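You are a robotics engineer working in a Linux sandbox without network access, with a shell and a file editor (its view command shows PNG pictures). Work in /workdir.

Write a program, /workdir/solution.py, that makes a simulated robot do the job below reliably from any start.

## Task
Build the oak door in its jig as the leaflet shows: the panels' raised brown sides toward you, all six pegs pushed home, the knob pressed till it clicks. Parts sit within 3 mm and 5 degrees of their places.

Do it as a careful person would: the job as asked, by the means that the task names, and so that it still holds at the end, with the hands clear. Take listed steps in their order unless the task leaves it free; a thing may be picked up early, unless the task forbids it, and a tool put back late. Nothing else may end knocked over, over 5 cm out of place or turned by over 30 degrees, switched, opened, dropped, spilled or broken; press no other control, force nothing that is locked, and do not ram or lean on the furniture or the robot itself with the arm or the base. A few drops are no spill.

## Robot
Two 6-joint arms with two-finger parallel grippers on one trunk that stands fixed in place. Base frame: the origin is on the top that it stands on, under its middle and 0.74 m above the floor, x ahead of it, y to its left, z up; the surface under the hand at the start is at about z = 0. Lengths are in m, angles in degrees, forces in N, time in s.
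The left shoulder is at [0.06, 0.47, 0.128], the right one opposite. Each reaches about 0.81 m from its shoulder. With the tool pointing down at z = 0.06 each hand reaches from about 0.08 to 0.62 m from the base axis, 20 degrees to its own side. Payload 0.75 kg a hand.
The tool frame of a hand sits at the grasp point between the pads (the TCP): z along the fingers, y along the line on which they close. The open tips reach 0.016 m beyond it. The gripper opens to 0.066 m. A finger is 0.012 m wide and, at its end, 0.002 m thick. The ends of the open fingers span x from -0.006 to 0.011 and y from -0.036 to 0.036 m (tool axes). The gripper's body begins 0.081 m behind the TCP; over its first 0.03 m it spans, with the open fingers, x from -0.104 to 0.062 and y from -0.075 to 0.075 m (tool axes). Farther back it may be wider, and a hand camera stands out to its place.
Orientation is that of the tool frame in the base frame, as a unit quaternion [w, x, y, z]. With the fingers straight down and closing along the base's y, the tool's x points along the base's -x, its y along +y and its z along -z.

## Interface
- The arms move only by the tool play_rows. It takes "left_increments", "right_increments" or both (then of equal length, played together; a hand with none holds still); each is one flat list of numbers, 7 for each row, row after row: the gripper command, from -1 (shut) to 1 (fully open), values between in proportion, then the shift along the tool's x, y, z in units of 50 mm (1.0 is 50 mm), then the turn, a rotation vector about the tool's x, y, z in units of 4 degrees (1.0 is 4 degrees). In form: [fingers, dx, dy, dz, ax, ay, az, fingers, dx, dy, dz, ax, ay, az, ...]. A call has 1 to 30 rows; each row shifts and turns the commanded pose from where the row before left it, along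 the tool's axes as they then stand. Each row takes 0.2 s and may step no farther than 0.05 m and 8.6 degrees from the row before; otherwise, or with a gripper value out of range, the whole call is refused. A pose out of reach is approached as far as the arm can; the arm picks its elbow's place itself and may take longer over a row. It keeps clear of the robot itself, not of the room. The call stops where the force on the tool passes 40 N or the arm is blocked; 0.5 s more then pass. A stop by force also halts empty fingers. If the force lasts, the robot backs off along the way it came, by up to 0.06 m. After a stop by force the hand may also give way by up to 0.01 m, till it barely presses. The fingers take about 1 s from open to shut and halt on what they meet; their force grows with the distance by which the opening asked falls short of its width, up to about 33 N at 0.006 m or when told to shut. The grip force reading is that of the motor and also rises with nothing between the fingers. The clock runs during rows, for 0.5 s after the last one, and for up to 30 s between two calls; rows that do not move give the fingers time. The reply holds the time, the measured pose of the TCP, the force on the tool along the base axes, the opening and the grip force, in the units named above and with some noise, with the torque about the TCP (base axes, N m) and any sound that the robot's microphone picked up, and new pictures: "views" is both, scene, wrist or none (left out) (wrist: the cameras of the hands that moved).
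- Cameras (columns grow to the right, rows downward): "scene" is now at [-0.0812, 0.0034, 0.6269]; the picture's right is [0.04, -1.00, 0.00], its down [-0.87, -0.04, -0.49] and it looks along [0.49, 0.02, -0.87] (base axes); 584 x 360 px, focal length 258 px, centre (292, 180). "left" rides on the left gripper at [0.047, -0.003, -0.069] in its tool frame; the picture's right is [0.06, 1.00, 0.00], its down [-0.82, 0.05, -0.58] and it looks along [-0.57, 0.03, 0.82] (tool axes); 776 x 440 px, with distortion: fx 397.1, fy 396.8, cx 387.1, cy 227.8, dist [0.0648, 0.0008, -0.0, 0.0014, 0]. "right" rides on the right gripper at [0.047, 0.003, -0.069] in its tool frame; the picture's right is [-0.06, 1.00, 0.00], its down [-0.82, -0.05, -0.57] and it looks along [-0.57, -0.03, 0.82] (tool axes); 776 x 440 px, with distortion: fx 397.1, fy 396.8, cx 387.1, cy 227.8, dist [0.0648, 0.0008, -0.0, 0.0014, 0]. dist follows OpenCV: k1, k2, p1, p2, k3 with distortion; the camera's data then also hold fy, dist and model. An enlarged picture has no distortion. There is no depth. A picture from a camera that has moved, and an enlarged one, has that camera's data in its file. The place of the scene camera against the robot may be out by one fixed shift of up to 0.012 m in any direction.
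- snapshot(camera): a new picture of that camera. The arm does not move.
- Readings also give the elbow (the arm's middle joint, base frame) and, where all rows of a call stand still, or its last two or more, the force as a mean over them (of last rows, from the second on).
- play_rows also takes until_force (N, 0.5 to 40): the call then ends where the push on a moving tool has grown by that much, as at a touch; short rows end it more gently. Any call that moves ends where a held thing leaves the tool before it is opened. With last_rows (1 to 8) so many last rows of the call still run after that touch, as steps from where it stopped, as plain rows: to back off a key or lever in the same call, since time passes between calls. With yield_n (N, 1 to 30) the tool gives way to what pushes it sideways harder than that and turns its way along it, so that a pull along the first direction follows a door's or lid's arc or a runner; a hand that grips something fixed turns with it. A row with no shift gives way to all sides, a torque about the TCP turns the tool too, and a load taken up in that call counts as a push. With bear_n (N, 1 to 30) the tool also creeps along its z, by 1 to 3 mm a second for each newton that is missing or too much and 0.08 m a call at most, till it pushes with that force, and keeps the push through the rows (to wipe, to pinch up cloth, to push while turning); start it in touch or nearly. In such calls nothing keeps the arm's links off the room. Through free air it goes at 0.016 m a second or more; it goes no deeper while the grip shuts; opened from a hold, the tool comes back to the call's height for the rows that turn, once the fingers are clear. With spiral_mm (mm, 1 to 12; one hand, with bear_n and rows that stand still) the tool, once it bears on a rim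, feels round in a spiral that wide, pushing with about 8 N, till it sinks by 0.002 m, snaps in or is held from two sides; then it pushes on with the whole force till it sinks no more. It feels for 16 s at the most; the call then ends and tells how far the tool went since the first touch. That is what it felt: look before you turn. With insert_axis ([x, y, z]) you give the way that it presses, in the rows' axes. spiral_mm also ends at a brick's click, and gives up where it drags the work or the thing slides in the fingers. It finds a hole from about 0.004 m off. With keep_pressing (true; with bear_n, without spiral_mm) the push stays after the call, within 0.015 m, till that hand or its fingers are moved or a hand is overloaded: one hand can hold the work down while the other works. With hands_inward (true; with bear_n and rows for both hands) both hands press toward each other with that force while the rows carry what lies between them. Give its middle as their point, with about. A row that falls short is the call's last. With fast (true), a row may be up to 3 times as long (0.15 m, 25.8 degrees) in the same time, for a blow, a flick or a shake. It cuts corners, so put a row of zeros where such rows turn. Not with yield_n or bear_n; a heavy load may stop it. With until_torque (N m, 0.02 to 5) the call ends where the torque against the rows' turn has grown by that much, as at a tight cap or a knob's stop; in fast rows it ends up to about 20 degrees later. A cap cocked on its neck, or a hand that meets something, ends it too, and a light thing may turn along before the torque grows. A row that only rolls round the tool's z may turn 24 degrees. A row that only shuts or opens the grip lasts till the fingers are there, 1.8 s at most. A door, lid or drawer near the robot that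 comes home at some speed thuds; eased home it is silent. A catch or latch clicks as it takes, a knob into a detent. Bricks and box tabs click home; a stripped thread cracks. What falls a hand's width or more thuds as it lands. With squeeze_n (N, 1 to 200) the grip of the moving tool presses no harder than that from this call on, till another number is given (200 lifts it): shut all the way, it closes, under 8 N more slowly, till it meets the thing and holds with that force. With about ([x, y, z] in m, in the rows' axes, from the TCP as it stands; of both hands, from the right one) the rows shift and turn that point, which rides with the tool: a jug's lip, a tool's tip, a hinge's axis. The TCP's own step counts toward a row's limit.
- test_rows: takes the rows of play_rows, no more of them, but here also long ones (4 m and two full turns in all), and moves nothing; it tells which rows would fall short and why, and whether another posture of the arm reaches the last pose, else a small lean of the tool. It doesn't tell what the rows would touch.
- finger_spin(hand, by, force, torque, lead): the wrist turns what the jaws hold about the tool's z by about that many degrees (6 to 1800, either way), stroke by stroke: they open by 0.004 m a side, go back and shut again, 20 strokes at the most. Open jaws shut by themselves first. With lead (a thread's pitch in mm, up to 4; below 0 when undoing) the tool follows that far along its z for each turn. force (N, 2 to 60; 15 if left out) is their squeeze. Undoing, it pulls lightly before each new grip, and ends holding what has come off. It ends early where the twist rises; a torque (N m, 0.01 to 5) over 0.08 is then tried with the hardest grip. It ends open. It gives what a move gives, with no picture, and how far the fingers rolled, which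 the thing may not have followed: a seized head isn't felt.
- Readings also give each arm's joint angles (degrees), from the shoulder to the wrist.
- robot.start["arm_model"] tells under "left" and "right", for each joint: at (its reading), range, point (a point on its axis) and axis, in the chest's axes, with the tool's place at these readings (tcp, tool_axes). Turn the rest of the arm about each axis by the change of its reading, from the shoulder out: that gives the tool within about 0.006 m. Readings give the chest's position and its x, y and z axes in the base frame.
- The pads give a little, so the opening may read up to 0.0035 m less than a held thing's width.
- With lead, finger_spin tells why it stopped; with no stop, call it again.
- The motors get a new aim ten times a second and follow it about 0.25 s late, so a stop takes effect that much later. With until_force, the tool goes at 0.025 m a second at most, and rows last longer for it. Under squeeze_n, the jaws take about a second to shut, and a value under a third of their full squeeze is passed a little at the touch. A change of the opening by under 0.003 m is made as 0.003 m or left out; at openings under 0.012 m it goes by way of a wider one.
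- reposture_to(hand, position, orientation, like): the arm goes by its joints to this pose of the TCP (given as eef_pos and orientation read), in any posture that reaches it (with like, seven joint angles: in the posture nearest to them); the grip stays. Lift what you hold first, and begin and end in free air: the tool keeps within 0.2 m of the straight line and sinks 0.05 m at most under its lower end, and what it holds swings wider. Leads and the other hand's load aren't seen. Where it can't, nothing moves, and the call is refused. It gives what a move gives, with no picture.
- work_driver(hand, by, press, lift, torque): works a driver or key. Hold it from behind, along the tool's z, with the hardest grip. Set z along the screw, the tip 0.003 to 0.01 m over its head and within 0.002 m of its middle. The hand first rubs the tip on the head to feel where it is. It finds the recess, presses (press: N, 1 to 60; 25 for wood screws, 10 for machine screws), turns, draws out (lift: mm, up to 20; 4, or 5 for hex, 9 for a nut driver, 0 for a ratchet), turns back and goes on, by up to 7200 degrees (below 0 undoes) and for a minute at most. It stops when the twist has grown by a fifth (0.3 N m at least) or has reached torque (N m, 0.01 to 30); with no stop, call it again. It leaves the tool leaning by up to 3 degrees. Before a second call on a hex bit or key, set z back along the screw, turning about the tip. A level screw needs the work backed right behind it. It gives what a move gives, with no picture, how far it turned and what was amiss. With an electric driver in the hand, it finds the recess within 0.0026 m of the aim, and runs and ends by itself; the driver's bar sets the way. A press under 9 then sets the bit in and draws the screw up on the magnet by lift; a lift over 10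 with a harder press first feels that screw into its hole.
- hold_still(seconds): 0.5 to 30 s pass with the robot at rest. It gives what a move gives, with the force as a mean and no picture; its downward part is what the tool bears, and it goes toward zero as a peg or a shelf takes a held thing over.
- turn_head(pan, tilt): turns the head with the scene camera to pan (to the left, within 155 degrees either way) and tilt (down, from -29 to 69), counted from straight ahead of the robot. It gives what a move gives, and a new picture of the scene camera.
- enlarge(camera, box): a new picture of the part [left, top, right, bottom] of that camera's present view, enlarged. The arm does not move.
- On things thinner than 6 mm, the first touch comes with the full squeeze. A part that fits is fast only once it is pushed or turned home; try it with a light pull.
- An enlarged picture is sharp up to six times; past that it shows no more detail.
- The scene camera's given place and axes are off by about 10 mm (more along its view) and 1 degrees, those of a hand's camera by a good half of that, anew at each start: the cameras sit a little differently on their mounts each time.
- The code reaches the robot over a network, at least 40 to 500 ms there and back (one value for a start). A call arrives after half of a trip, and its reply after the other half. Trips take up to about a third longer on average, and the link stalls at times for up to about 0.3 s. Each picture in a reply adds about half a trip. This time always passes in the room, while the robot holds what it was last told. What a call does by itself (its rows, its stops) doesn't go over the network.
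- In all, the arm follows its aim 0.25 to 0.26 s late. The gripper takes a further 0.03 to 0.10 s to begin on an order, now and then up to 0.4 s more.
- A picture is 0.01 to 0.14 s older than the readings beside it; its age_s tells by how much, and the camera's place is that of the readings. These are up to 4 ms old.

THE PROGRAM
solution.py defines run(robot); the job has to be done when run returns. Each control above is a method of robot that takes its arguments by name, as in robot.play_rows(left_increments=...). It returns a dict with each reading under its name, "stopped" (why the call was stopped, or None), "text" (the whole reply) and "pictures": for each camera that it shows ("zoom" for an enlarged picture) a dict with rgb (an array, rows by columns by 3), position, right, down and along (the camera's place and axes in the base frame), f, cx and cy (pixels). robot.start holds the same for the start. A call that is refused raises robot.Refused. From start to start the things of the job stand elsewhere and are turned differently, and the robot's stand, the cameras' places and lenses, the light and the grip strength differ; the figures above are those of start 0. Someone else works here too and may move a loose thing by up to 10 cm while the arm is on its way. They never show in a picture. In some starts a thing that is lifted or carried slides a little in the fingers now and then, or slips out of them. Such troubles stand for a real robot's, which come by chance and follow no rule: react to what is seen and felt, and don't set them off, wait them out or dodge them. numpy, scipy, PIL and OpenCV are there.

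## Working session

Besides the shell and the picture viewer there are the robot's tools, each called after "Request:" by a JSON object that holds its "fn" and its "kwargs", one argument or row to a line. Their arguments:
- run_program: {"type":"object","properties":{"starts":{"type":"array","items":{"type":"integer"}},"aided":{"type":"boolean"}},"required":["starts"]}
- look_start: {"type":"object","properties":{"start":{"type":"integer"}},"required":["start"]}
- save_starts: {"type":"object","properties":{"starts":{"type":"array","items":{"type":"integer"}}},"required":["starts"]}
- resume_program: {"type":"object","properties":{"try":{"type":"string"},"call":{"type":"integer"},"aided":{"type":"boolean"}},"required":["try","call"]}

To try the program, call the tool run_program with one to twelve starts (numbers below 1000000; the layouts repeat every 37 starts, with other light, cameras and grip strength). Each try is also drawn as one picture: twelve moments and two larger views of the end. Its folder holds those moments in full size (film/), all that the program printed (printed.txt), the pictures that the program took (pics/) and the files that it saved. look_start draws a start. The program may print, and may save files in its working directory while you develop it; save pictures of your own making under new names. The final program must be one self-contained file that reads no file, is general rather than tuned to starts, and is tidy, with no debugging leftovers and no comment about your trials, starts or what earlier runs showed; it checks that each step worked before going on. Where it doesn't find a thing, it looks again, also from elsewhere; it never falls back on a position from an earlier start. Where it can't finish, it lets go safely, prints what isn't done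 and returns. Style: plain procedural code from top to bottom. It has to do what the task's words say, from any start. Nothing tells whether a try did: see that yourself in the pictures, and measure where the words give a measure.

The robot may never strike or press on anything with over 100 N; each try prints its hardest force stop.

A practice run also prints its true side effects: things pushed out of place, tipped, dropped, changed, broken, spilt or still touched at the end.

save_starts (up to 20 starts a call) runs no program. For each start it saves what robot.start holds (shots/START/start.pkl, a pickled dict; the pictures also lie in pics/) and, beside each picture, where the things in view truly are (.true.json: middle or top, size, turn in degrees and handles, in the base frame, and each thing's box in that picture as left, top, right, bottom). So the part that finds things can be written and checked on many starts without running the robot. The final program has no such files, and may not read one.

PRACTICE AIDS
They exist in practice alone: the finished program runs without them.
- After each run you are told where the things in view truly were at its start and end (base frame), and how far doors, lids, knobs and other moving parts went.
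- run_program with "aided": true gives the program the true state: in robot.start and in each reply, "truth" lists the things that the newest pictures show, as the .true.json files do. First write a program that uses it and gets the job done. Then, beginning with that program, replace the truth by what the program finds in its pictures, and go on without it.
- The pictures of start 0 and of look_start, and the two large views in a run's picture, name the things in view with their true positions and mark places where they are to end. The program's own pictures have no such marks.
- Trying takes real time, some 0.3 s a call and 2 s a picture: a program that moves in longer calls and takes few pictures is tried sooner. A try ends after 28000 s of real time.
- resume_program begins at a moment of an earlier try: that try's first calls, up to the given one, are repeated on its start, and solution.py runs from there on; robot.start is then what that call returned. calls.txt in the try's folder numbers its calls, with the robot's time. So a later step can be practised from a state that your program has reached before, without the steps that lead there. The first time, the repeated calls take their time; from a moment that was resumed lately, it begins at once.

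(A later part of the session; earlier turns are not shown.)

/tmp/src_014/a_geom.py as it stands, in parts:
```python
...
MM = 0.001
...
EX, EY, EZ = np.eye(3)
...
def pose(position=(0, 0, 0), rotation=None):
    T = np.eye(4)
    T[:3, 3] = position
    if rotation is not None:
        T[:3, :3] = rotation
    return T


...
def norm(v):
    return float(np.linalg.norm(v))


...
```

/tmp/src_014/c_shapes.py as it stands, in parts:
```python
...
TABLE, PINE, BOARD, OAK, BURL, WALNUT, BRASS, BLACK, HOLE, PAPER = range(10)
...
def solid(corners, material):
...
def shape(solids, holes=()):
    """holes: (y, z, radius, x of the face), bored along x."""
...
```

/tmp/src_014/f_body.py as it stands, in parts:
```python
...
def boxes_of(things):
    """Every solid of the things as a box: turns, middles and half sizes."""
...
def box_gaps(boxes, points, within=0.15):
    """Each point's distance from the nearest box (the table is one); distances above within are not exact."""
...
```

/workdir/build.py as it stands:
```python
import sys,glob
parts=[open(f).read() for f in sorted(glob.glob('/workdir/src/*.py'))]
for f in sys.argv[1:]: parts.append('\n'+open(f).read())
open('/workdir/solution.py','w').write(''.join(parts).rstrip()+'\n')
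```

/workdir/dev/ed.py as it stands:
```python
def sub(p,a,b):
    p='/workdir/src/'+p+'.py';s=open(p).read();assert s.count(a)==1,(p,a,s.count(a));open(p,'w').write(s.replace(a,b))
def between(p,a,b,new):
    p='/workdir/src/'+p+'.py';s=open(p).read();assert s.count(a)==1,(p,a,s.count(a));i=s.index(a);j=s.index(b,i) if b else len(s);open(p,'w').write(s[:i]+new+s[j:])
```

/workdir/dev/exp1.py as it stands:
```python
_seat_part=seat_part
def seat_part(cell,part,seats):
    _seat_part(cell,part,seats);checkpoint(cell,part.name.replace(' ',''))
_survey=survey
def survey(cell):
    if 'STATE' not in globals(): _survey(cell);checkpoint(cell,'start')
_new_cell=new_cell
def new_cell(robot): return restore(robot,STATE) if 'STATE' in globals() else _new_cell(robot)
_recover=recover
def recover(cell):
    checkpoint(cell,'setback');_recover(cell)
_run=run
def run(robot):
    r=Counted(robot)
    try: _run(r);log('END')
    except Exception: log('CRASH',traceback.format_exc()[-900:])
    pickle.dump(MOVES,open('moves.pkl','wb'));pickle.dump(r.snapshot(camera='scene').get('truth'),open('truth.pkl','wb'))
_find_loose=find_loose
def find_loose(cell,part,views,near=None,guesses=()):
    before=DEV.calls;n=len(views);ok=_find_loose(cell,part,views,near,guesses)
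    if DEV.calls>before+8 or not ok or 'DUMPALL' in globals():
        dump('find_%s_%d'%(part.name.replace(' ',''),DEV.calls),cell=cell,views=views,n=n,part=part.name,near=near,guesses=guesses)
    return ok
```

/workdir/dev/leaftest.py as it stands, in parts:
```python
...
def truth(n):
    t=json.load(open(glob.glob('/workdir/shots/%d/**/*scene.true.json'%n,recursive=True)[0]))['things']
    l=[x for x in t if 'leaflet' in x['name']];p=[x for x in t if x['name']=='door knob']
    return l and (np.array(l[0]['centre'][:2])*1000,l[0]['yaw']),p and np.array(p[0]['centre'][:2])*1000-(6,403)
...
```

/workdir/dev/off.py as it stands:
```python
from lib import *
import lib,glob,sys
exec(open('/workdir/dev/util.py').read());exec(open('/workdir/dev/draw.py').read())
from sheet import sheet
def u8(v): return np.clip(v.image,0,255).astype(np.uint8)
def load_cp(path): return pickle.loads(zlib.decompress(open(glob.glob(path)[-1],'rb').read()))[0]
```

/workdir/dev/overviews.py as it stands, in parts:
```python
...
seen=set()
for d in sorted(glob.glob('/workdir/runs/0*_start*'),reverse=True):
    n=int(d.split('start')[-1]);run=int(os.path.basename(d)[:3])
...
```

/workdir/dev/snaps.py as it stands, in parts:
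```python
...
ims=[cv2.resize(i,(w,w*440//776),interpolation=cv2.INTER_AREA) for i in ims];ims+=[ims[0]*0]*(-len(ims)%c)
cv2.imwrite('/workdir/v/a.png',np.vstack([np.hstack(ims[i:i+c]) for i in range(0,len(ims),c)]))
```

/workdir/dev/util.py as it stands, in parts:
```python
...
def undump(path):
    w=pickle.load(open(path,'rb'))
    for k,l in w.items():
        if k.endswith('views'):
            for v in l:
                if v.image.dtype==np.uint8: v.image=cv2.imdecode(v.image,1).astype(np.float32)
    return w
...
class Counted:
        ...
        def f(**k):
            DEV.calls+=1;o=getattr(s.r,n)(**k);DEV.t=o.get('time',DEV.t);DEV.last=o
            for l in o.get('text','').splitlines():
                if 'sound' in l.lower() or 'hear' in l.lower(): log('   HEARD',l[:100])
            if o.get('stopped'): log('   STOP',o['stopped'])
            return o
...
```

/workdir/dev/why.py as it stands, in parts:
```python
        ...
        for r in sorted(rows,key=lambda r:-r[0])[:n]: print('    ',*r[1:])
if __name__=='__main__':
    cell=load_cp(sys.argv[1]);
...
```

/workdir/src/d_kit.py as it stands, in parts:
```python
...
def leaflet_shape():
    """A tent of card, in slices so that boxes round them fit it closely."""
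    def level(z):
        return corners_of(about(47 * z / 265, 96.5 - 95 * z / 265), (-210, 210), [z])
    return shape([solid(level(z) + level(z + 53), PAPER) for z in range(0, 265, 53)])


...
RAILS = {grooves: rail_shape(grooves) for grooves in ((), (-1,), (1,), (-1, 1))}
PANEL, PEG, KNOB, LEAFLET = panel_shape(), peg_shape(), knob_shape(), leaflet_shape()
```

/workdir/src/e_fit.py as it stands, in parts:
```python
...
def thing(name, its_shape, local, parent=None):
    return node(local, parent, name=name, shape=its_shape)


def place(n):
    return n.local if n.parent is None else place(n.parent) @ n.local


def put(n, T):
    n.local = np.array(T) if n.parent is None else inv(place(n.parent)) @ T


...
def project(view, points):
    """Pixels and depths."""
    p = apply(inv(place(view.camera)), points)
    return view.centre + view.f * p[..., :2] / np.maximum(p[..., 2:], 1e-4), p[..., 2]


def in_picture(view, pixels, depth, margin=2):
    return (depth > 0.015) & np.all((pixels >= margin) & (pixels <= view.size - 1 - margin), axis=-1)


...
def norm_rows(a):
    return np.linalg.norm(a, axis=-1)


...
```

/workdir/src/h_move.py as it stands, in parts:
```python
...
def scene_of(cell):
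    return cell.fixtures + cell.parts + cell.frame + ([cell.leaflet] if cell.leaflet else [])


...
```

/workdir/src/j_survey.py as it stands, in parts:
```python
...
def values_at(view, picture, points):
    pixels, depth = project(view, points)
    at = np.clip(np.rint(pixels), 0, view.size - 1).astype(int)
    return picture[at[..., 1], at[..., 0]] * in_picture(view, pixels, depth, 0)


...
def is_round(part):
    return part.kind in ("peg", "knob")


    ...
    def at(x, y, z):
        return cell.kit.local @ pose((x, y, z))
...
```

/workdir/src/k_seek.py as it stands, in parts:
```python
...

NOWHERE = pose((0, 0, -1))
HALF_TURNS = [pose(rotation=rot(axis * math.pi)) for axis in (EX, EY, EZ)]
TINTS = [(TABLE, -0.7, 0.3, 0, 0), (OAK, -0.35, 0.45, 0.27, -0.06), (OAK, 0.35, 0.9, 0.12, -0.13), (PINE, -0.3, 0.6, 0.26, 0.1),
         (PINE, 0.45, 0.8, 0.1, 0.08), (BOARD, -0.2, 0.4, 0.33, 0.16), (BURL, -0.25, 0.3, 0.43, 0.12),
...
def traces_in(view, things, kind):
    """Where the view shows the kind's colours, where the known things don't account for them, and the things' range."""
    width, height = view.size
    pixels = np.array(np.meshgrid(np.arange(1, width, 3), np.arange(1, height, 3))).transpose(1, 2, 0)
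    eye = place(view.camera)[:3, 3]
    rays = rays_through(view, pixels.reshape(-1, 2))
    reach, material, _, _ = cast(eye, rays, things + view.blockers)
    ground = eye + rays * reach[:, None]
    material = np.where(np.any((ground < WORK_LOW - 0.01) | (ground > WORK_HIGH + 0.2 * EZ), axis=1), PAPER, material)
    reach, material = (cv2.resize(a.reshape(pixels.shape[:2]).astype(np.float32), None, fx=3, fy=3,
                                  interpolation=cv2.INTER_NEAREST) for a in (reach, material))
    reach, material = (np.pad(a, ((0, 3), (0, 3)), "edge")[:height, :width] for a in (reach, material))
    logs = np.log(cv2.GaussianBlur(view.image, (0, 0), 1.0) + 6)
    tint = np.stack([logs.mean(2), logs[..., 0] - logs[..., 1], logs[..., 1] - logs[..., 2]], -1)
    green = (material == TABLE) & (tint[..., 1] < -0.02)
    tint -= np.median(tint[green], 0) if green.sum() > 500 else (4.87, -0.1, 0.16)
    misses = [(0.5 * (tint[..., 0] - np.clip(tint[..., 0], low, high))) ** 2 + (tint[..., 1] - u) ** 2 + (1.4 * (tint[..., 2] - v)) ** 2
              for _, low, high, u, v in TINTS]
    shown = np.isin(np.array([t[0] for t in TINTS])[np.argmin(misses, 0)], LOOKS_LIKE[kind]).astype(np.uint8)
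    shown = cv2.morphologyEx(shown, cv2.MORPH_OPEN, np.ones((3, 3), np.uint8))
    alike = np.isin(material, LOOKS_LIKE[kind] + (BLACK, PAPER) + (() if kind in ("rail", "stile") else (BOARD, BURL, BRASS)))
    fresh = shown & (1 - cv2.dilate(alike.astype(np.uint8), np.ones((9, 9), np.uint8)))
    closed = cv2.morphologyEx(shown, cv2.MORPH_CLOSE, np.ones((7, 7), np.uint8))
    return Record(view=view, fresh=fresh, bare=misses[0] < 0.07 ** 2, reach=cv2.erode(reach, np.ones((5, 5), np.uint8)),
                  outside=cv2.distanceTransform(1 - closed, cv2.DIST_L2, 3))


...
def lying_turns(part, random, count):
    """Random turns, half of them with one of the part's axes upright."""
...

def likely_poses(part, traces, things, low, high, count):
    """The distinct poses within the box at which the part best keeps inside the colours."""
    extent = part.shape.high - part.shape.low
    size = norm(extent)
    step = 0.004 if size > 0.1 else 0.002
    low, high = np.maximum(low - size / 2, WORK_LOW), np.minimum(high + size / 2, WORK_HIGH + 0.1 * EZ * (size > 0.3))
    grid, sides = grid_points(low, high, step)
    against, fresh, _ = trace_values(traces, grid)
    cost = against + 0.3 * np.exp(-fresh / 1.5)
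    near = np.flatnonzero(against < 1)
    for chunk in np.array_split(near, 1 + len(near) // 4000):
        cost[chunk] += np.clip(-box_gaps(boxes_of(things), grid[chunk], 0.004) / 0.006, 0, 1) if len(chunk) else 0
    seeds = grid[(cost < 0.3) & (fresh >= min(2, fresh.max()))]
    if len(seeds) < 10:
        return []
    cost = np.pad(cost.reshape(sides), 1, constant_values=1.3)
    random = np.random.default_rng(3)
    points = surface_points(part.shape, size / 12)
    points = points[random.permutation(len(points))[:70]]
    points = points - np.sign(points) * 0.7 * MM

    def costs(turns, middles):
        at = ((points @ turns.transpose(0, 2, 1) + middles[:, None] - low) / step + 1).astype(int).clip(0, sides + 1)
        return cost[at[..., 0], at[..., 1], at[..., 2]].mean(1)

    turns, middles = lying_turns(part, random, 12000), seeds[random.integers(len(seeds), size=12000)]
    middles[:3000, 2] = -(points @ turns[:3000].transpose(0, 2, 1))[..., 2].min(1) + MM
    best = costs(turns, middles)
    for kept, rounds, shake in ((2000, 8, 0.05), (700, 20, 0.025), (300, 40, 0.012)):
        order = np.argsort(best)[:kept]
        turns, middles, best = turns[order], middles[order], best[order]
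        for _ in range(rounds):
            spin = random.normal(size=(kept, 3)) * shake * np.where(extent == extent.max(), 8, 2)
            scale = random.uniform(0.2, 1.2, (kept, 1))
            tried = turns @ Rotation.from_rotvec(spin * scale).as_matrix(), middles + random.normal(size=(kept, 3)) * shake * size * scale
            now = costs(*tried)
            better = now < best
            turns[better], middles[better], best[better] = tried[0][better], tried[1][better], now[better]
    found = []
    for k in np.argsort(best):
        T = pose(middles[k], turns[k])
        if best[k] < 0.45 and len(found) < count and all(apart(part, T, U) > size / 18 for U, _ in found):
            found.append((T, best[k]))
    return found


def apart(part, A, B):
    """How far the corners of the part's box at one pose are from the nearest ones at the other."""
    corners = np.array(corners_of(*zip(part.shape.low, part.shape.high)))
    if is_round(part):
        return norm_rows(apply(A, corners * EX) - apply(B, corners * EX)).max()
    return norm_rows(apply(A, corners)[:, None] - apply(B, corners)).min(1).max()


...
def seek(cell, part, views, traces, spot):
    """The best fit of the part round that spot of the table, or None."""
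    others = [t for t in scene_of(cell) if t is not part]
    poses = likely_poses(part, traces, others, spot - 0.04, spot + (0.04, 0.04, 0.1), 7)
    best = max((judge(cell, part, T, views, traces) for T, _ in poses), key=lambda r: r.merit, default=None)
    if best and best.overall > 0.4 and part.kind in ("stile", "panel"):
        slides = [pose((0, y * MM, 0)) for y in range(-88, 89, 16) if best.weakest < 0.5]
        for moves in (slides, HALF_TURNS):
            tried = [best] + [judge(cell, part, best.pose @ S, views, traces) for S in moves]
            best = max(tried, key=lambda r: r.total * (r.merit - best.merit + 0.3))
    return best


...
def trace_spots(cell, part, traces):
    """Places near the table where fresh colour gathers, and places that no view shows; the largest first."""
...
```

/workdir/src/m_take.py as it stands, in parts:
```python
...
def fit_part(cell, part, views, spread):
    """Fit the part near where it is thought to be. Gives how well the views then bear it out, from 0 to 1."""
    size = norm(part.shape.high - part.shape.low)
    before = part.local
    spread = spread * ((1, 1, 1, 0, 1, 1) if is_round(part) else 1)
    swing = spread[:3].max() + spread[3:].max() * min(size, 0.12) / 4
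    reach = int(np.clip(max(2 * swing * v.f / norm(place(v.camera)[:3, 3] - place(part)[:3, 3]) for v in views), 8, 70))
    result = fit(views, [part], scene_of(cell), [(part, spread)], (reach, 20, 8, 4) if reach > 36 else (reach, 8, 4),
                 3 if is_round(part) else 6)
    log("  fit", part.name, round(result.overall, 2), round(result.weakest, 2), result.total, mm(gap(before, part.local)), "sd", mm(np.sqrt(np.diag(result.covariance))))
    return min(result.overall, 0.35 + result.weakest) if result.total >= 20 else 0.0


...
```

```bash
cd /workdir && cp src/k_seek.py /tmp/k_seek_old.py && cd dev && python3 - <<'E'
from ed import *
sub('k_seek',"""    return Record(view=view, fresh=fresh, bare=misses[0] < 0.07 ** 2, reach=cv2.erode(reach, np.ones((5, 5), np.uint8)),
                  outside=cv2.distanceTransform(1 - closed, cv2.DIST_L2, 3))
""","""    edges = cv2.Canny(np.clip(logs.mean(2) * 45, 0, 255).astype(np.uint8), 6, 12, L2gradient=True)
    return Record(view=view, fresh=fresh, bare=misses[0] < 0.07 ** 2, reach=cv2.erode(reach, np.ones((5, 5), np.uint8)),
                  outside=cv2.distanceTransform(1 - closed, cv2.DIST_L2, 3), off_edge=cv2.distanceTransform(~edges, cv2.DIST_L2, 3))
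""")
sub('k_seek','''def likely_poses(part, traces, things, low, high, count):
    """The distinct poses within the box at which the part best keeps inside the colours."""
''','''def sharp_edges(part, random, count):
    """That many of the shape's edge points (by index) at which it has a true ridge."""
    s, boxes = part.shape, boxes_of([thing("", part.shape, pose(EZ))])
    beside = [box_gaps(boxes, s.points + EZ + side * (s.first - s.second) * MM, 0.01) for side in (-1, 1)]
    ridges = (np.minimum(*beside) > 0) & ((s.first * s.second).sum(1) < 0.5) & ~s.is_hole
    return random.permutation(np.flatnonzero(ridges))[:count]


def edge_misses(part, ridges, traces, turns, middles):
    """For each pose: how far the ridges that face the views lie from the views' edges, from 0 to 1."""
    s, misses, count = part.shape, 1.0, 1.0
    points = (s.points[ridges] @ turns.transpose(0, 2, 1) + middles[:, None]).astype(np.float32)
    for t in traces:
        eye = place(t.view.camera)[:3, 3]
        sight = ((eye - middles)[:, None] @ turns)[:, 0]
        pixels, depth = project(t.view, points)
        x, y = np.moveaxis(np.clip(pixels + 0.5, 0, t.view.size - 1).astype(int), -1, 0)
        shown = (np.maximum(sight @ s.first[ridges].T, sight @ s.second[ridges].T) > 0) & in_picture(t.view, pixels, depth)
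        shown &= norm_rows(points - eye) < t.reach[y, x] + 0.006
        misses = misses + (shown * np.minimum(t.off_edge[y, x] * depth / t.view.f / 0.005, 1)).sum(1)
        count = count + shown.sum(1)
    return misses / count


def likely_poses(part, traces, things, low, high, count):
    """The distinct poses within the box at which the part best keeps inside the colours, and its ridges on edges."""
''')
sub('k_seek',"""    points = points - np.sign(points) * 0.7 * MM
""","""    points = points - np.sign(points) * 0.7 * MM
    ridges = sharp_edges(part, random, 0 if is_round(part) else 50)
    clearest = sorted(traces, key=lambda t: -values_at(t.view, t.fresh, seeds).sum())[:4]
""")
sub('k_seek',"""        return cost[at[..., 0], at[..., 1], at[..., 2]].mean(1)
""","""        return cost[at[..., 0], at[..., 1], at[..., 2]].mean(1) + EDGE_W * (edge_misses(part, ridges, clearest, turns, middles) - 1)
""")
sub('k_seek',"NOWHERE = pose((0, 0, -1))\n","NOWHERE = pose((0, 0, -1))\nEDGE_W = 0.3\n")
E
cd .. && python3 build.py dev/util.py dev/exp1.py && cat > dev/seektest.py <<'E'
# finds all three rails in saved survey views, without more looks
from off import *
import os,json,time
os.chdir('/tmp')
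lib.look_round=lambda *a,**k:[]
lib.log=lambda *a:None
def truth(n):
    t=json.load(open(glob.glob('/workdir/shots/%d/**/*scene.true.json'%(n%37),recursive=True)[0]))['things']
    return np.array([x['centre'] for x in t if 'rail' in x['name']])
def case(f):
    w=undump(f);cell=w['cell'];n=int(f.split('start')[1].split('/')[0])
    views=w['views'][:min(w.get('n',99),18)]
    if n==7 and '027' in f: cell.leaflet=thing('leaflet',LEAFLET,pose((0.625,-0.0785,0)))
    if cell.leaflet: cell.leaflet.shape=LEAFLET
    for r in cell.rails: put(r,NOWHERE);r.shape=RAILS[()]
    out=[];t=time.time()
    for part in cell.rails:
        traces=[traces_in(v,[t for t in scene_of(cell) if t is not part],part.kind) for v in views]
        for k,spot in enumerate(trace_spots(cell,part,traces)[0]):
            r=seek(cell,part,views,traces,spot)
            if r and r.merit>0.62 and r.checked:
                put(part,r.pose);out.append('%d:%.2f/%.0f'%(k,r.merit,norm_rows(truth(n)-r.pose[:3,3]).min()/MM));break
        else: put(part,NOWHERE);out.append('--')
    return '%d %s %.0fs'%(n,' '.join(out),time.time()-t)
if __name__=='__main__':
    for wgt in map(float,sys.argv[1].split(',')):
        lib.EDGE_W=wgt
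        print(wgt,' | '.join(case(f) for p in sys.argv[2:] for f in sorted(glob.glob('/workdir/runs/'+p))),flush=True)
E
cat py; ./py 500 dev/seektest.py 0,0.15,0.3,0.6 '027_start7/find_rail*' '027_start3/find_rail*' '026_start31/find_rail1*'
```

```text
#!/bin/bash
# usage: ./py [seconds] script args  (or script on stdin with -)
T=120; if [[ $1 =~ ^[0-9]+$ ]]; then T=$1; shift; fi
cd /workdir; OMP_NUM_THREADS=1 OPENBLAS_NUM_THREADS=1 PYTHONPATH=/workdir:/workdir/dev:$PYTHONPATH timeout -s INT $T python3 "$@"
0.0 7 1:0.94/2 -- -- 61s | 3 0:0.91/15 0:1.00/16 -- 41s | 31 0:1.09/10 -- -- 49s
0.15 7 1:0.92/2 -- -- 63s | 3 0:0.91/15 0:1.00/16 -- 41s | 31 0:1.01/10 -- -- 52s
0.3 7 1:0.92/2 -- -- 59s | 3 0:0.94/15 0:0.99/16 -- 40s | 31 0:1.08/10 -- -- 50s/workdir/src/k_seek.py:121: RuntimeWarning: overflow encountered in scalar negative
  clearest = sorted(traces, key=lambda t: -values_at(t.view, t.fresh, seeds).sum())[:4]
Traceback (most recent call last):
  File "/workdir/dev/seektest.py", line 28, in <module>
    print(wgt,' | '.join(case(f) for p in sys.argv[2:] for f in sorted(glob.glob('/workdir/runs/'+p))),flush=True)
              ~~~~~~~~~~^^^^^^^^^^^^^^^^^^^^^^^^^^^^^^^^^^^^^^^^^^^^^^^^^^^^^^^^^^^^^^^^^^^^^^^^^^^^^^
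  File "/workdir/dev/seektest.py", line 28, in <genexpr>
    print(wgt,' | '.join(case(f) for p in sys.argv[2:] for f in sorted(glob.glob('/workdir/runs/'+p))),flush=True)
                         ~~~~^^^
  File "/workdir/dev/seektest.py", line 18, in case
    traces=[traces_in(v,[t for t in scene_of(cell) if t is not part],part.kind) for v in views]
            ~~~~~~~~~^^^^^^^^^^^^^^^^^^^^^^^^^^^^^^^^^^^^^^^^^^^^^^^^^^^^^^^^^^
  File "/workdir/src/k_seek.py", line 22, in traces_in
    reach, material, _, _ = cast(eye, rays, things + view.blockers)
                            ~~~~^^^^^^^^^^^^^^^^^^^^^^^^^^^^^^^^^^^
  File "/workdir/src/e_fit.py", line 65, in cast
    near = np.flatnonzero(np.maximum(np.minimum(a, b).max(1), 0) <= np.minimum(np.maximum(a, b).min(1), reach))
                                     ~~~~~~~~~~^^^^^^
KeyboardInterrupt
```

```bash
cd /workdir && cd dev && python3 - <<'E'
from ed import *
sub('k_seek',"key=lambda t: -values_at(t.view, t.fresh, seeds).sum())[:4]","key=lambda t: values_at(t.view, t.fresh, seeds).sum())[-4:]")
E
cd .. && python3 build.py dev/util.py dev/exp1.py && cat > /tmp/r7.py <<'E'
from off import *
import os,time
os.chdir('/tmp')
w=undump('/workdir/runs/027_start7/find_rail1_104.pkl');cell=w['cell'];views=w['views'][:w['n']]
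cell.leaflet=thing('leaflet',LEAFLET,pose((0.625,-0.0785,0)))
part=cell.rails[0];put(part,NOWHERE)
t=time.time();traces=[traces_in(v,[t for t in scene_of(cell) if t is not part],part.kind) for v in views];print(len(views),time.time()-t)
spots,hidden=trace_spots(cell,part,traces)
others=[t for t in scene_of(cell) if t is not part]
for wt in (0,0.15,0.3,0.6):
  lib.EDGE_W=wt
  for spot in (spots[0],spots[2]):
    t=time.time();ps=likely_poses(part,traces,others,spot-0.04,spot+(0.04,0.04,0.1),7)
    print(wt,round(time.time()-t,1),' '.join('%s%.0f/%.2f'%(np.round(T[:3,3]/MM).astype(int).tolist(),math.degrees(math.atan2(T[1,2],T[0,2]))%180,c) for T,c in ps[:5]))
ims=[]
def n_in(v): p,d=project(v,np.array([[.47,-.162,.01],[.393,-.202,.01],[.538,-.32,.01]]));return in_picture(v,p,d).sum()
for t in sorted(traces,key=lambda t:-n_in(t.view))[:6]:
    im=u8(t.view).copy();im[t.off_edge==0]=(255,0,255)
    ims.append(cv2.resize(im,(584,340),interpolation=cv2.INTER_AREA))
cv2.imwrite('/workdir/v/a.png',np.vstack([np.hstack(ims[:3]),np.hstack(ims[3:])])[...,::-1])
E
./py 300 /tmp/r7.py
```

```text
18 4.821924448013306
0 2.3 [426, -175, 11]41/0.01 [433, -170, 14]40/0.01 [427, -174, 17]41/0.02 [439, -166, 15]40/0.02 [445, -156, 21]49/0.02
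0 2.2 [410, -186, 17]46/0.02 [414, -189, 19]41/0.02 [416, -165, 48]154/0.02 [419, -187, 14]40/0.02 [409, -169, 52]142/0.02
0.15 2.4 [393, -203, 11]61/-0.08 [407, -184, 12]50/-0.07 [402, -193, 12]54/-0.07 [407, -182, 18]46/-0.06 [397, -200, 13]48/-0.06
0.15 2.3 [400, -194, 12]55/-0.07 [394, -198, 16]58/-0.07 [399, -195, 14]52/-0.07 [403, -186, 12]56/-0.06 [390, -197, 20]62/-0.06
0.3 2.4 [390, -203, 15]59/-0.19 [444, -150, 36]60/-0.18 [407, -185, 13]48/-0.17 [455, -158, 29]72/-0.16 [459, -160, 19]63/-0.16
0.3 2.3 [389, -203, 13]62/-0.19 [393, -201, 15]58/-0.17 [396, -197, 14]51/-0.17 [387, -199, 23]57/-0.16 [390, -200, 17]59/-0.16
0.6 2.3 [390, -199, 13]60/-0.43 [392, -200, 15]54/-0.42 [384, -200, 22]61/-0.39 [460, -160, 17]61/-0.38 [444, -149, 37]60/-0.36
0.6 2.2 [387, -201, 19]60/-0.42 [393, -200, 10]59/-0.41 [387, -202, 15]57/-0.40 [388, -200, 20]64/-0.39 [395, -193, 16]59/-0.39
```

View /workdir/v/a.png

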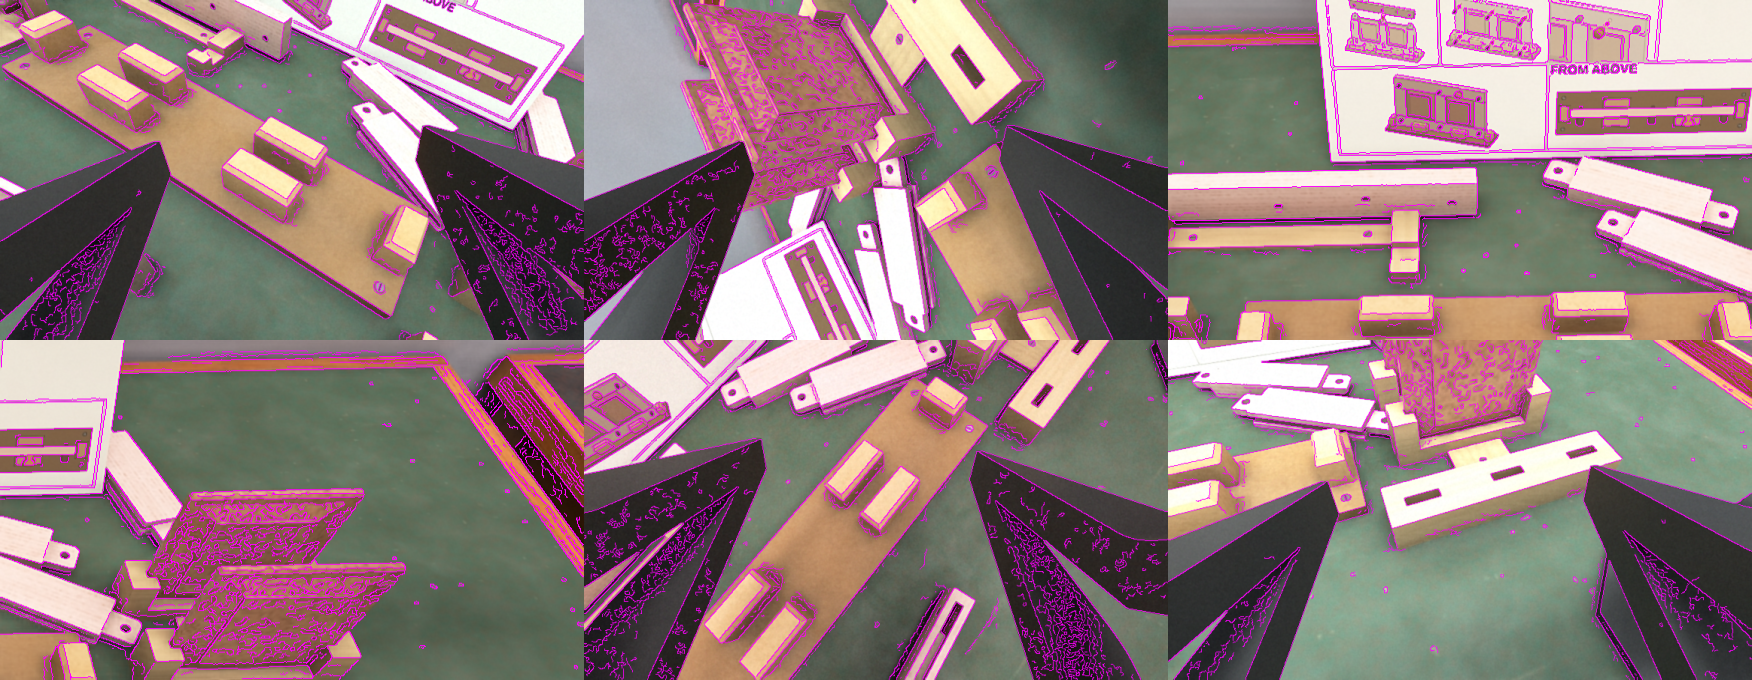

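```bash
cd /workdir && cd dev && python3 - <<'E'
from ed import *
between('k_seek','''    turns, middles = lying_turns(part, random, 12000)''','''def apart''','''    turns, middles = lying_turns(part, random, 12000), seeds[random.integers(len(seeds), size=12000)]
    middles[:4000, 2] = -(part.skin @ turns[:4000, 2].T).min(0)
    found = []
    for group, flat, count in ((slice(4000), True, 3), (slice(4000, None), False, 8)):
        for T, misfit in best_poses(part, costs, turns[group], middles[group], flat, random):
            if misfit < 0.35 and len(found) < count and all(apart(part, T, U) > size / 18 for U in found):
                found.append(T)
    return found


def best_poses(part, costs, turns, middles, flat, random):
    """Shake the poses toward lower costs, flat ones only along the table. Gives the best with their costs, in order."""
    extent, best = part.shape.high - part.shape.low, costs(turns, middles)
    for kept, rounds, shake in ((1500, 8, 0.05), (600, 20, 0.025), (200, 40, 0.012)):
        order = np.argsort(best)[:kept // (1 + flat)]
        turns, middles, best = turns[order], middles[order], best[order]
        for _ in range(rounds):
            shift, spin = random.normal(size=(2, len(best), 3)) * shake * random.uniform(0.2, 1.2, (len(best), 1))
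            spin = 2 * spin[:, :1] * turns[:, 2] if flat else spin * np.where(extent == extent.max(), 8, 2)
            tried = turns @ Rotation.from_rotvec(spin).as_matrix(), middles + shift * norm(extent) * (1, 1, not flat)
            now = costs(*tried)
            better = now < best
            turns[better], middles[better], best[better] = tried[0][better], tried[1][better], now[better]
    return [(pose(middles[k], turns[k]), best[k]) for k in np.argsort(best)]


''')
sub('k_seek','def likely_poses(part, traces, things, low, high, count):','def likely_poses(part, traces, things, low, high):')
sub('k_seek',"""    extent = part.shape.high - part.shape.low
    size = norm(extent)
""","""    size = norm(part.shape.high - part.shape.low)
""")
sub('k_seek',"spot + (0.04, 0.04, 0.1), 7)","spot + (0.04, 0.04, 0.1))")
sub('k_seek',"for T, _ in poses)","for T in poses)")
sub('k_seek',"if misfit < 0.35 and","if misfit < 0.45 - 0.4 * EDGE_W * (not is_round(part)) and")
E
cd .. && python3 build.py dev/util.py dev/exp1.py && python3 - <<'E'
s=open('/workdir/dev/seektest.py').read()
s=s.replace("norm_rows(truth(n)-r.pose[:3,3]).min()/MM","norm_rows(truth(n)-r.pose[:3,3]+cell.kit.local[:3,3]-np.r_[np.round((cell.kit.local[:2,3]-(0.3,-0.02))/0.05)*0.05+(0.3,-0.02),0]).min()/MM")
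open('/workdir/dev/seektest.py','w').write(s)
E
(./py 500 dev/seektest.py 0.2 '027_start7/find_rail*' '027_start3/find_rail*' '026_start31/find_rail1*' & ./py 500 dev/seektest.py 0.45 '027_start7/find_rail*' '027_start3/find_rail*' '026_start31/find_rail1*'; wait); grep "seek" runs/027_start3/log.txt | sed 's/np.float..//' | cut -c1-100 | head -20
```

```text
0.45 7 0:1.01/3 0:0.92/3 0:0.93/5 28s | 3 0:0.96/1 0:0.99/1 0:0.84/2 25s | 31 0:1.10/2 -- -- 49s
0.2 7 0:0.99/3 0:0.92/3 0:0.92/5 27s | 3 0:0.96/0 0:1.00/1 0:0.97/2 25s | 31 0:1.10/2 -- -- 51s
43/107 seek rail 1 [432 -64 12] [445 -62 9] ((0.91), 0.75, 487, True)
43/107 seek rail 2 [440 -232 12] [428 -225 13] ((1.0), 0.8, 449, True)
43/107 seek rail 3 [88 -240 12] [74 -220 82] ((0.0), 0.08, 233, True)
43/107 seek rail 3 [240 -336 12] [228 -345 63] ((-0.22), 0.09, 459, True)
43/107 seek rail 3 [256 272 12] [179 252 172] ((-0.11), 0.1, 291, True)
43/107 seek rail 3 [336 368 12] [240 324 22] ((-0.44), 0.22, 186, True)
43/107 seek rail 3 [240 -432 12] [233 -367 48] ((-0.14), 0.13, 366, True)
43/107 seek rail 3 [24 40 12] [12 38 90] ((0.07), 0.4, 102, True)
47/148 seek rail 3 [88 -240 12] [74 -220 82] ((0.0), 0.08, 233, True)
47/148 seek rail 3 [240 -336 12] [234 -356 58] ((-0.2), 0.09, 405, True)
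47/148 seek rail 3 [256 272 12] [179 252 172] ((-0.11), 0.1, 291, True)
47/148 seek rail 3 [336 368 12] [240 324 22] ((-0.44), 0.22, 186, True)
47/148 seek rail 3 [232 -424 12] [229 -367 54] ((-0.17), 0.12, 383, True)
47/148 seek rail 3 [24 40 12] [12 38 90] ((0.07), 0.4, 102, True)
53/186 seek rail 3 [80 -256 12] [91 -250 10] ((1.0), 0.79, 338, True)
```

```bash
cd /workdir && cd dev && python3 - <<'E'
from ed import *
sub('k_seek',"EDGE_W = 0.3\n","")
sub('k_seek',"if misfit < 0.45 - 0.4 * EDGE_W * (not is_round(part)) and","if misfit < (0.45 if is_round(part) else 0.35) and")
sub('k_seek',"+ EDGE_W * (edge_misses","+ 0.25 * (edge_misses")
E
cd .. && python3 build.py dev/util.py dev/exp1.py; cat dev/why.py; grep "PLAN\|seek\|SETB\|groov" runs/027_start15/log.txt | sed 's/np.float..//' | cut -c1-120 | head -14; ls runs/027_start15/cp*
```

```text
from off import *
lib.log=lambda *a:None
def terms(space,q):
    if q is None: return np.array([-99,-99,-99,-99])
    T, points, _ = chain(space.build, q)
    ends = np.column_stack([apply(T, space.balls[:, :3]), space.balls[:, 3]])
    a=segment_gaps(ends[:, :3], points[1], points[2]) - 0.045-ends[:,3]
    m=mount_gaps(SHOULDER[space.hand], apply(forward(IDEAL[space.hand], q), space.balls[:, :3]))-ends[:,3]
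    bx=box_gaps(space.boxes, ends[:, :3], 0.07) - ends[:, 3];limb=limb_balls(points)
    return np.array([min(a.min(),singular_gap(q)),m.min(),bx.min(),(box_gaps(space.boxes, limb[:, :3], 0.07) - limb[:, 3]).min()])/MM
def why(cell,part,n=4):
    part.grips=list(GRIPS[part.kind]);shift=way_out(cell,part)
    print(part.name,np.round(place(part)[:3,3]/MM),np.round(place(part)[2,:3],2),'shift',np.round(shift/MM))
    for h,arm in cell.arms.items():
        tk=takings(cell,arm,part,place(part),shift,range(len(part.grips)))
        print(' ',h,len(tk),round(max([x.merit for x in tk.values()],default=-9),1))
        spaces=hand_spaces(cell,arm,part,place(part),1.0);rows=[]
        for g in part.grips:
            for S in likenesses(part):
                T=place(part)@S@g.pose
                if T[2,2]>0.3: continue
                qs=[posture(arm.build,X,3*DEG) for X in (backed(T,stand_off(part)),T,shifted(T,shift))]
                if qs[1] is None: continue
                t=np.array([terms(spaces[g.opening],q) for q in qs])
                rows.append((t.min(),g.closing,np.round(g.middle/MM),np.round(T[:3,2],2),np.round(t.min(0),1),t.min(1).argmin(),np.round(qs[1]/DEG)))
        for r in sorted(rows,key=lambda r:-r[0])[:n]: print('    ',*r[1:])
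if __name__=='__main__':
    cell=load_cp(sys.argv[1]);
    for p in cell.parts:
        if p.name in sys.argv[2:]: why(cell,p)
43/125 seek rail 1 [464 -80 12] [543 -53 10] ((1.1), 0.88, 342, True)
43/125 seek rail 2 [464 -80 12] [464 -77 10] ((1.13), 0.9, 349, True)
43/125 seek rail 3 [248 56 12] [209 32 10] ((0.95), 0.92, 229, True)
43/125 grooves [-0 0.97 -0 1 0.43 -0.01] ((2.406666666666667), ((1,), (-1, 1), (-1,)))
43/125 grooves [-0 0.97 -0 1 0.43 -0.01] ((2.406666666666667), ((1,), (-1, 1), (-1,)))
46/157 grooves [-0 0.97 1 1 0.43 -0.01] ((3.406666666666667), ((1,), (-1, 1), (-1,)))
51/176 grooves [-0 0.97 1 1 0.43 -1] ((4.4), ((1,), (-1, 1), (-1,)))
53/189 PLAN plain stile left jig False 3.17 grip 0 [0 0 5] tool z [-0 -0.5 -0.87]
96/298 SETBACK no hand can bring the rail 1 to its place
103/298 PLAN rail 2 right mortise False 3.66 grip 1 [0 0 -15] tool z [0.97 -0 -0.26]
150/412 PLAN rail 3 left mortise False 4.05 grip 1 [0 0 0] tool z [1 -0 0]
216/537 SETBACK no hand can bring the rail 1 to its place
224/537 SETBACK no hand can bring the rail 1 to its place
232/537 SETBACK no hand can bring the rail 1 to its place
runs/027_start15/cp_plainstile_95.bin
runs/027_start15/cp_rail2_148.bin
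runs/027_start15/cp_rail3_214.bin
runs/027_start15/cp_setback_216.bin
runs/027_start15/cp_setback_224.bin
runs/027_start15/cp_setback_232.bin
runs/027_start15/cp_setback_240.bin
runs/027_start15/cp_setback_248.bin
runs/027_start15/cp_setback_256.bin
runs/027_start15/cp_setback_96.bin
runs/027_start15/cp_start_51.bin
```

```bash
cd /workdir && sed -i "s/    cell=load_cp(sys.argv\[1\]);/    cell=load_cp(sys.argv[1]);cell.leaflet.shape=LEAFLET/" dev/why.py && ./py 200 dev/why.py 'runs/027_start15/cp_start*' "rail 1"; ./py 200 dev/why.py 'runs/027_start15/cp_rail3*' "rail 1"; sed -n 1,50p src/f_body.py
```

```text
rail 1 [543. -53.  10.] [ 1.   -0.01  0.  ] shift [ 0.  0. 27.]
  left 0 -9
     1 [  0.   0. -77.] [-0.01 -0.5  -0.86] [ 21.6 388.6  -9.9  23.7] 1 [-32.  60.  36. -33.  71.  66.]
     1 [  0.   0. -77.] [-0.01 -0.5  -0.86] [ 27.4 386.1 -10.   24. ] 1 [ -32.   59.   39.  -33.   69. -113.]
     1 [  0.   0. -77.] [-0.03 -0.71 -0.7 ] [ 54.2 370.9 -10.9  27.3] 0 [-29.  55.  52. -53.  60.  85.]
     1 [  0.   0. -30.] [-0.03 -0.71 -0.7 ] [ 27.  395.1 -13.9  23.8] 1 [-33.  62.  37. -49.  62.  75.]
  right 10 -2.8
     1 [ 0.  0. 77.] [ 0.01 -0.01 -1.  ] [ 17.1 369.1   4.5  22.4] 1 [ 36.  56.  38.  -0.  84. 131.]
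     1 [ 0.  0. 77.] [ 0.01 -0.01 -1.  ] [  6.8 372.4   3.8  21.9] 1 [ 37.  58.  35.  -0.  86. -49.]
     1 [ 0.  0. 77.] [ 0.02  0.25 -0.97] [ 59.2 353.9   2.3  29.6] 1 [ 32.  47.  56.  13.  67. -57.]
     1 [ 0.  0. 77.] [ 0.03  0.5  -0.87] [ 86.  328.6   2.1  15. ] 1 [ 27.  42.  71.  32.  54. 106.]
rail 1 [543. -53.  10.] [ 1.   -0.01  0.  ] shift [ 0.  0. 27.]
  left 0 -9
     1 [  0.   0. -77.] [-0.03 -0.71 -0.7 ] [ 54.6 370.6 -10.9  -9.5] 0 [-29.  55.  52. -53.  60.  85.]
     1 [  0.   0. -77.] [-0.03 -0.71 -0.7 ] [ 57.1 368.6 -15.5  -7.3] 1 [-28.  55.  54. -54.  59. -94.]
     1 [  0.   0. -45.] [-0.03 -0.87 -0.5 ] [ 56.3 377.1 -23.2 -20.7] 1 [-29.  60.  52. -74.  57. 100.]
     1 [  0.   0. -45.] [-0.03 -0.71 -0.7 ] [ 41.8 384.4 -14.9 -28.2] 1 [ -31.   59.   45.  -52.   60. -100.]
  right 10 -2.8
     1 [ 0.  0. 77.] [ 0.01 -0.01 -1.  ] [ 17.3 369.1   4.5  22.6] 1 [ 36.  56.  38.  -0.  84. 131.]
     1 [ 0.  0. 77.] [ 0.01 -0.01 -1.  ] [  7.1 372.5   3.8  22.1] 1 [ 37.  58.  35.  -0.  86. -49.]
     1 [ 0.  0. 77.] [ 0.02  0.25 -0.97] [ 59.2 353.9   2.3  29.8] 1 [ 32.  47.  56.  13.  67. -57.]
     1 [ 0.  0. 77.] [ 0.03  0.5  -0.87] [ 86.1 328.6   2.1  15. ] 1 [ 27.  42.  71.  32.  54. 106.]

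# ---------------------------------------------------------------- the robot's own shape, and clearance

OPEN = 0.066
FINGER_TIP, FINGER_ROOT = ((-1.6, 8.4), (-0.1, 1.5), 16.5), ((-22.8, 20), (5.8, 27.9), -42)


def finger_shapes(side):
    """The outer and the inner part of the finger on that side (-1, 1) of the tool's y."""
    (tip_x, tip_y, tip_z), (root_x, root_y, root_z) = FINGER_TIP, FINGER_ROOT
    root = corners_of(root_x, np.multiply(root_y, side), [root_z])
    return (shape([solid(corners_of(tip_x, np.multiply(tip_y, side), [tip_z]) + root, BLACK)]),
            shape([solid(root + corners_of((-29, 25), (7 * side, 31 * side), [-60]), BLACK)]))


FINGERS = {side: finger_shapes(side) for side in (-1, 1)}
PALM = shape([box((-29, 25), (-64, 64), (-81, -72), BLACK), box((-31, 33), (-74, 74), (-116, -81), BLACK),
              box((-31, 33), (-24, 24), (-205, -116), BLACK), box((-104, -31), (-24, 24), (-140, -90), BLACK),
              box((36, 62), (-12, 12), (-92, -74), BLACK)])
LIMB = shape([box((-34, 34), (-34, 34), (-25, 325), BLACK)])
PEDESTAL = shape([turned_solid([(0, 104), (14, 104)], BLACK, 8), turned_solid([(14, 74), (85, 74), (165, 45)], BLACK, 8)])
POST = shape([box((-42, 42), (-42, 42), (0, 14), BLACK), box((-16, 16), (-16, 16), (14, 480), BLACK)])


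def finger_balls():
    """Balls (x, y, z, radius in mm) that cover the finger on the side of +y."""
    (tip_x, tip_y, tip_z), (root_x, root_y, root_z) = FINGER_TIP, FINGER_ROOT
    balls = []
    for z in (15, 11, 7, 2, -4, -11, -19, -28, -38):
        t = (tip_z - z) / (tip_z - root_z)
        xs, ys = (np.array(a) + t * (np.array(b) - a) for a, b in ((tip_x, root_x), (tip_y, root_y)))
        r = (ys[1] - ys[0]) / 2
        balls += [(x, ys.mean(), z, r) for x in np.linspace(xs[0] + 0.7 * r, xs[1] - 0.7 * r, 4)]
    return np.array(balls + [(x, 18, z, 13) for x in (-18, -2, 14) for z in (-52, -70)]) * MM


FINGER_BALLS = finger_balls()
PALM_BALLS = np.array([(x, y, -99, 21) for x in (-16, 18) for y in np.linspace(-60, 60, 6)]
                      + [(0, 0, z, 38) for z in (-130, -165, -200)]
                      + [(-45, 0, -118, 22), (-78, -8, -114, 28), (-78, 8, -114, 28), (50, 0, -72, 14), (38, 0, -82, 12)]) * MM


def boxes_of(things):
    """Every solid of the things as a box: turns, middles and half sizes."""
    turns, middles, halves = [np.eye(3)], [np.array([0, 0, -1.0])], [np.array([9, 9, 1.0])]
    for t in things:
        T = place(t)
        for s in t.shape.solids:
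            turns.append(T[:3, :3])
            middles.append(apply(T, s.middle))
```

```bash
cd /workdir && cd dev && python3 - <<'E'
from ed import *
sub('d_kit',"return shape([solid(level(z) + level(z + 53), PAPER) for z in range(0, 265, 53)])","heights = 0, 15, 32, 50, 68, 86, 104, 124, 150, 180, 220, 266\n    return shape([solid(level(low) + level(high), PAPER) for low, high in zip(heights, heights[1:])])")
E
cd .. && python3 build.py dev/util.py dev/exp1.py; ./py 200 dev/why.py 'runs/027_start15/cp_start*' "rail 1" | tail -5; grep -h "PLAN rail" runs/027*/log.txt | grep -- "77\]\|grip 0 \[0 -\?11" | cut -c1-120; grep -n "PLAN\|SETB" runs/027_start22/log.txt | cut -c1-110
```

```text
  right 67 -0.0
     1 [ 0.  0. 77.] [ 0.01 -0.01 -1.  ] [ 17.1 369.1   6.   22.4] 1 [ 36.  56.  38.  -0.  84. 131.]
     1 [ 0.  0. 77.] [ 0.02  0.25 -0.97] [ 59.2 353.9   5.8  29.6] 1 [ 32.  47.  56.  13.  67. -57.]
     1 [ 0.  0. 77.] [ 0.02  0.25 -0.97] [ 62.7 351.    5.7  30.7] 1 [ 32.  46.  58.  13.  66. 122.]
     1 [ 0.  0. 15.] [ 0.02  0.25 -0.97] [  8.8 393.3   5.1  21.8] 1 [ 37.  60.  31.  12.  78. -49.]
43/122 PLAN rail 3 right table False -2.7 grip 0 [0 0 77] tool z [-0.09 0.24 -0.97]
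66/241 PLAN rail 3 right table False -2.52 grip 1 [0 0 77] tool z [-0.5 -0.02 -0.87]
405/988 PLAN rail 3 right table False -4.25 grip 1 [0 0 -77] tool z [-0.2 0.46 -0.87]
25:43/122 PLAN rail 3 right table False -2.7 grip 0 [0 0 77] tool z [-0.09 0.24 -0.97]
36:66/199 PLAN rail 3 left table False 2.98 grip 0 [0 0 0] tool z [0.5 0.06 -0.87]
47:91/265 PLAN rail 3 left table False 2.99 grip 0 [0 0 0] tool z [-0.19 -0.18 -0.97]
56:111/314 PLAN rail 3 left table False 2.99 grip 0 [0 0 0] tool z [0.47 0.17 -0.87]
65:134/372 PLAN rail 3 left table False 2.99 grip 0 [0 0 0] tool z [0.25 0.43 -0.87]
74:158/434 PLAN rail 3 left table False 2.99 grip 0 [0 0 0] tool z [-0.03 0.5 -0.87]
83:179/487 PLAN rail 3 left table False 2.99 grip 0 [0 0 0] tool z [0.16 -0.48 -0.87]
94:201/546 PLAN rail 3 right table False 2.98 grip 0 [0 0 0] tool z [0 -0 -1]
103:224/598 PLAN rail 3 right table False 2.99 grip 0 [0 0 0] tool z [-0 0 -1]
112:248/657 PLAN plain stile left jig False 3.17 grip 0 [0 0 5] tool z [0 -0.34 -0.94]
144:294/730 PLAN rail 1 right table False 2.83 grip 1 [0 0 0] tool z [-0 0 -1]
153:317/784 PLAN rail 1 right mortise False 3.83 grip 1 [0 0 -15] tool z [0.87 0.01 -0.5]
182:362/866 PLAN rail 2 right mortise False 3.88 grip 1 [0 0 -15] tool z [0.97 0.01 -0.26]
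208:402/939 PLAN rail 3 left mortise False 4.24 grip 0 [0 0 -15] tool z [0.01 -0.87 -0.5]
237:447/1019 PLAN panel 1 right bay True 0.69 grip 0 [-1.9 -27 35] tool z [-0.01 0.98 -0.17]
278:520/1148 PLAN panel 2 right bay False 3.16 grip 0 [-1.9 0 35] tool z [-0 0.53 -0.85]
316:572/1235 PLAN knob stile left top False 3.16 grip 0 [0 0 5] tool z [0 -0.5 -0.87]
342:615/1300 PLAN peg 1 left hole False 3.88 grip 1 [-10 0 0] tool z [0.55 -0.42 -0.73]
384:673/1424 PLAN peg 2 left hole False 3.89 grip 1 [-10 0 0] tool z [0.76 -0.65 -0]
436:746/1570 PLAN peg 3 left hole False 2.97 grip 1 [-10 0 0] tool z [0.29 -0.25 -0.92]
469:792/1660 PLAN peg 4 left hole False 3.0 grip 1 [-10 0 0] tool z [0.54 0 -0.84]
523:862/1796 PLAN peg 5 left table False -4.88 grip 1 [-16 0 0] tool z [-0.04 0.22 -0.97]
532:882/1856 PLAN peg 5 left hole False 2.14 grip 1 [-10 0 0] tool z [0.66 0 -0.75]
572:947/1986 PLAN peg 6 left table False -7.4 grip 1 [-16 0 0] tool z [-0.07 0.21 -0.97]
582:961/2028 SETBACK the peg 6 can't be made out in the hand
593:973/2030 PLAN peg 6 left table False 1.44 grip 1 [-16 0 0] tool z [-0.17 -0.09 -0.98]
597:976/2062 SETBACK the peg 6 can't be made out in the hand
608:988/2063 PLAN peg 6 left table False 1.42 grip 1 [-16 0 0] tool z [-0.09 0.17 -0.98]
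612:990/2090 SETBACK the peg 6 can't be made out in the hand
761:1047/2330 SETBACK the peg 5 is nowhere to be seen
898:1101/2549 SETBACK the peg 5 is nowhere to be seen
966:1140/2721 PLAN peg 6 left table False 1.66 grip 1 [-16 0 0] tool z [0.15 -0.12 -0.98]
970:1143/2748 SETBACK the peg 6 can't be made out in the hand
979:1154/2749 PLAN peg 6 left table False 1.75 grip 1 [-16 0 0] tool z [-0.18 -0.07 -0.98]
983:1157/2781 SETBACK the peg 6 can't be made out in the hand
```

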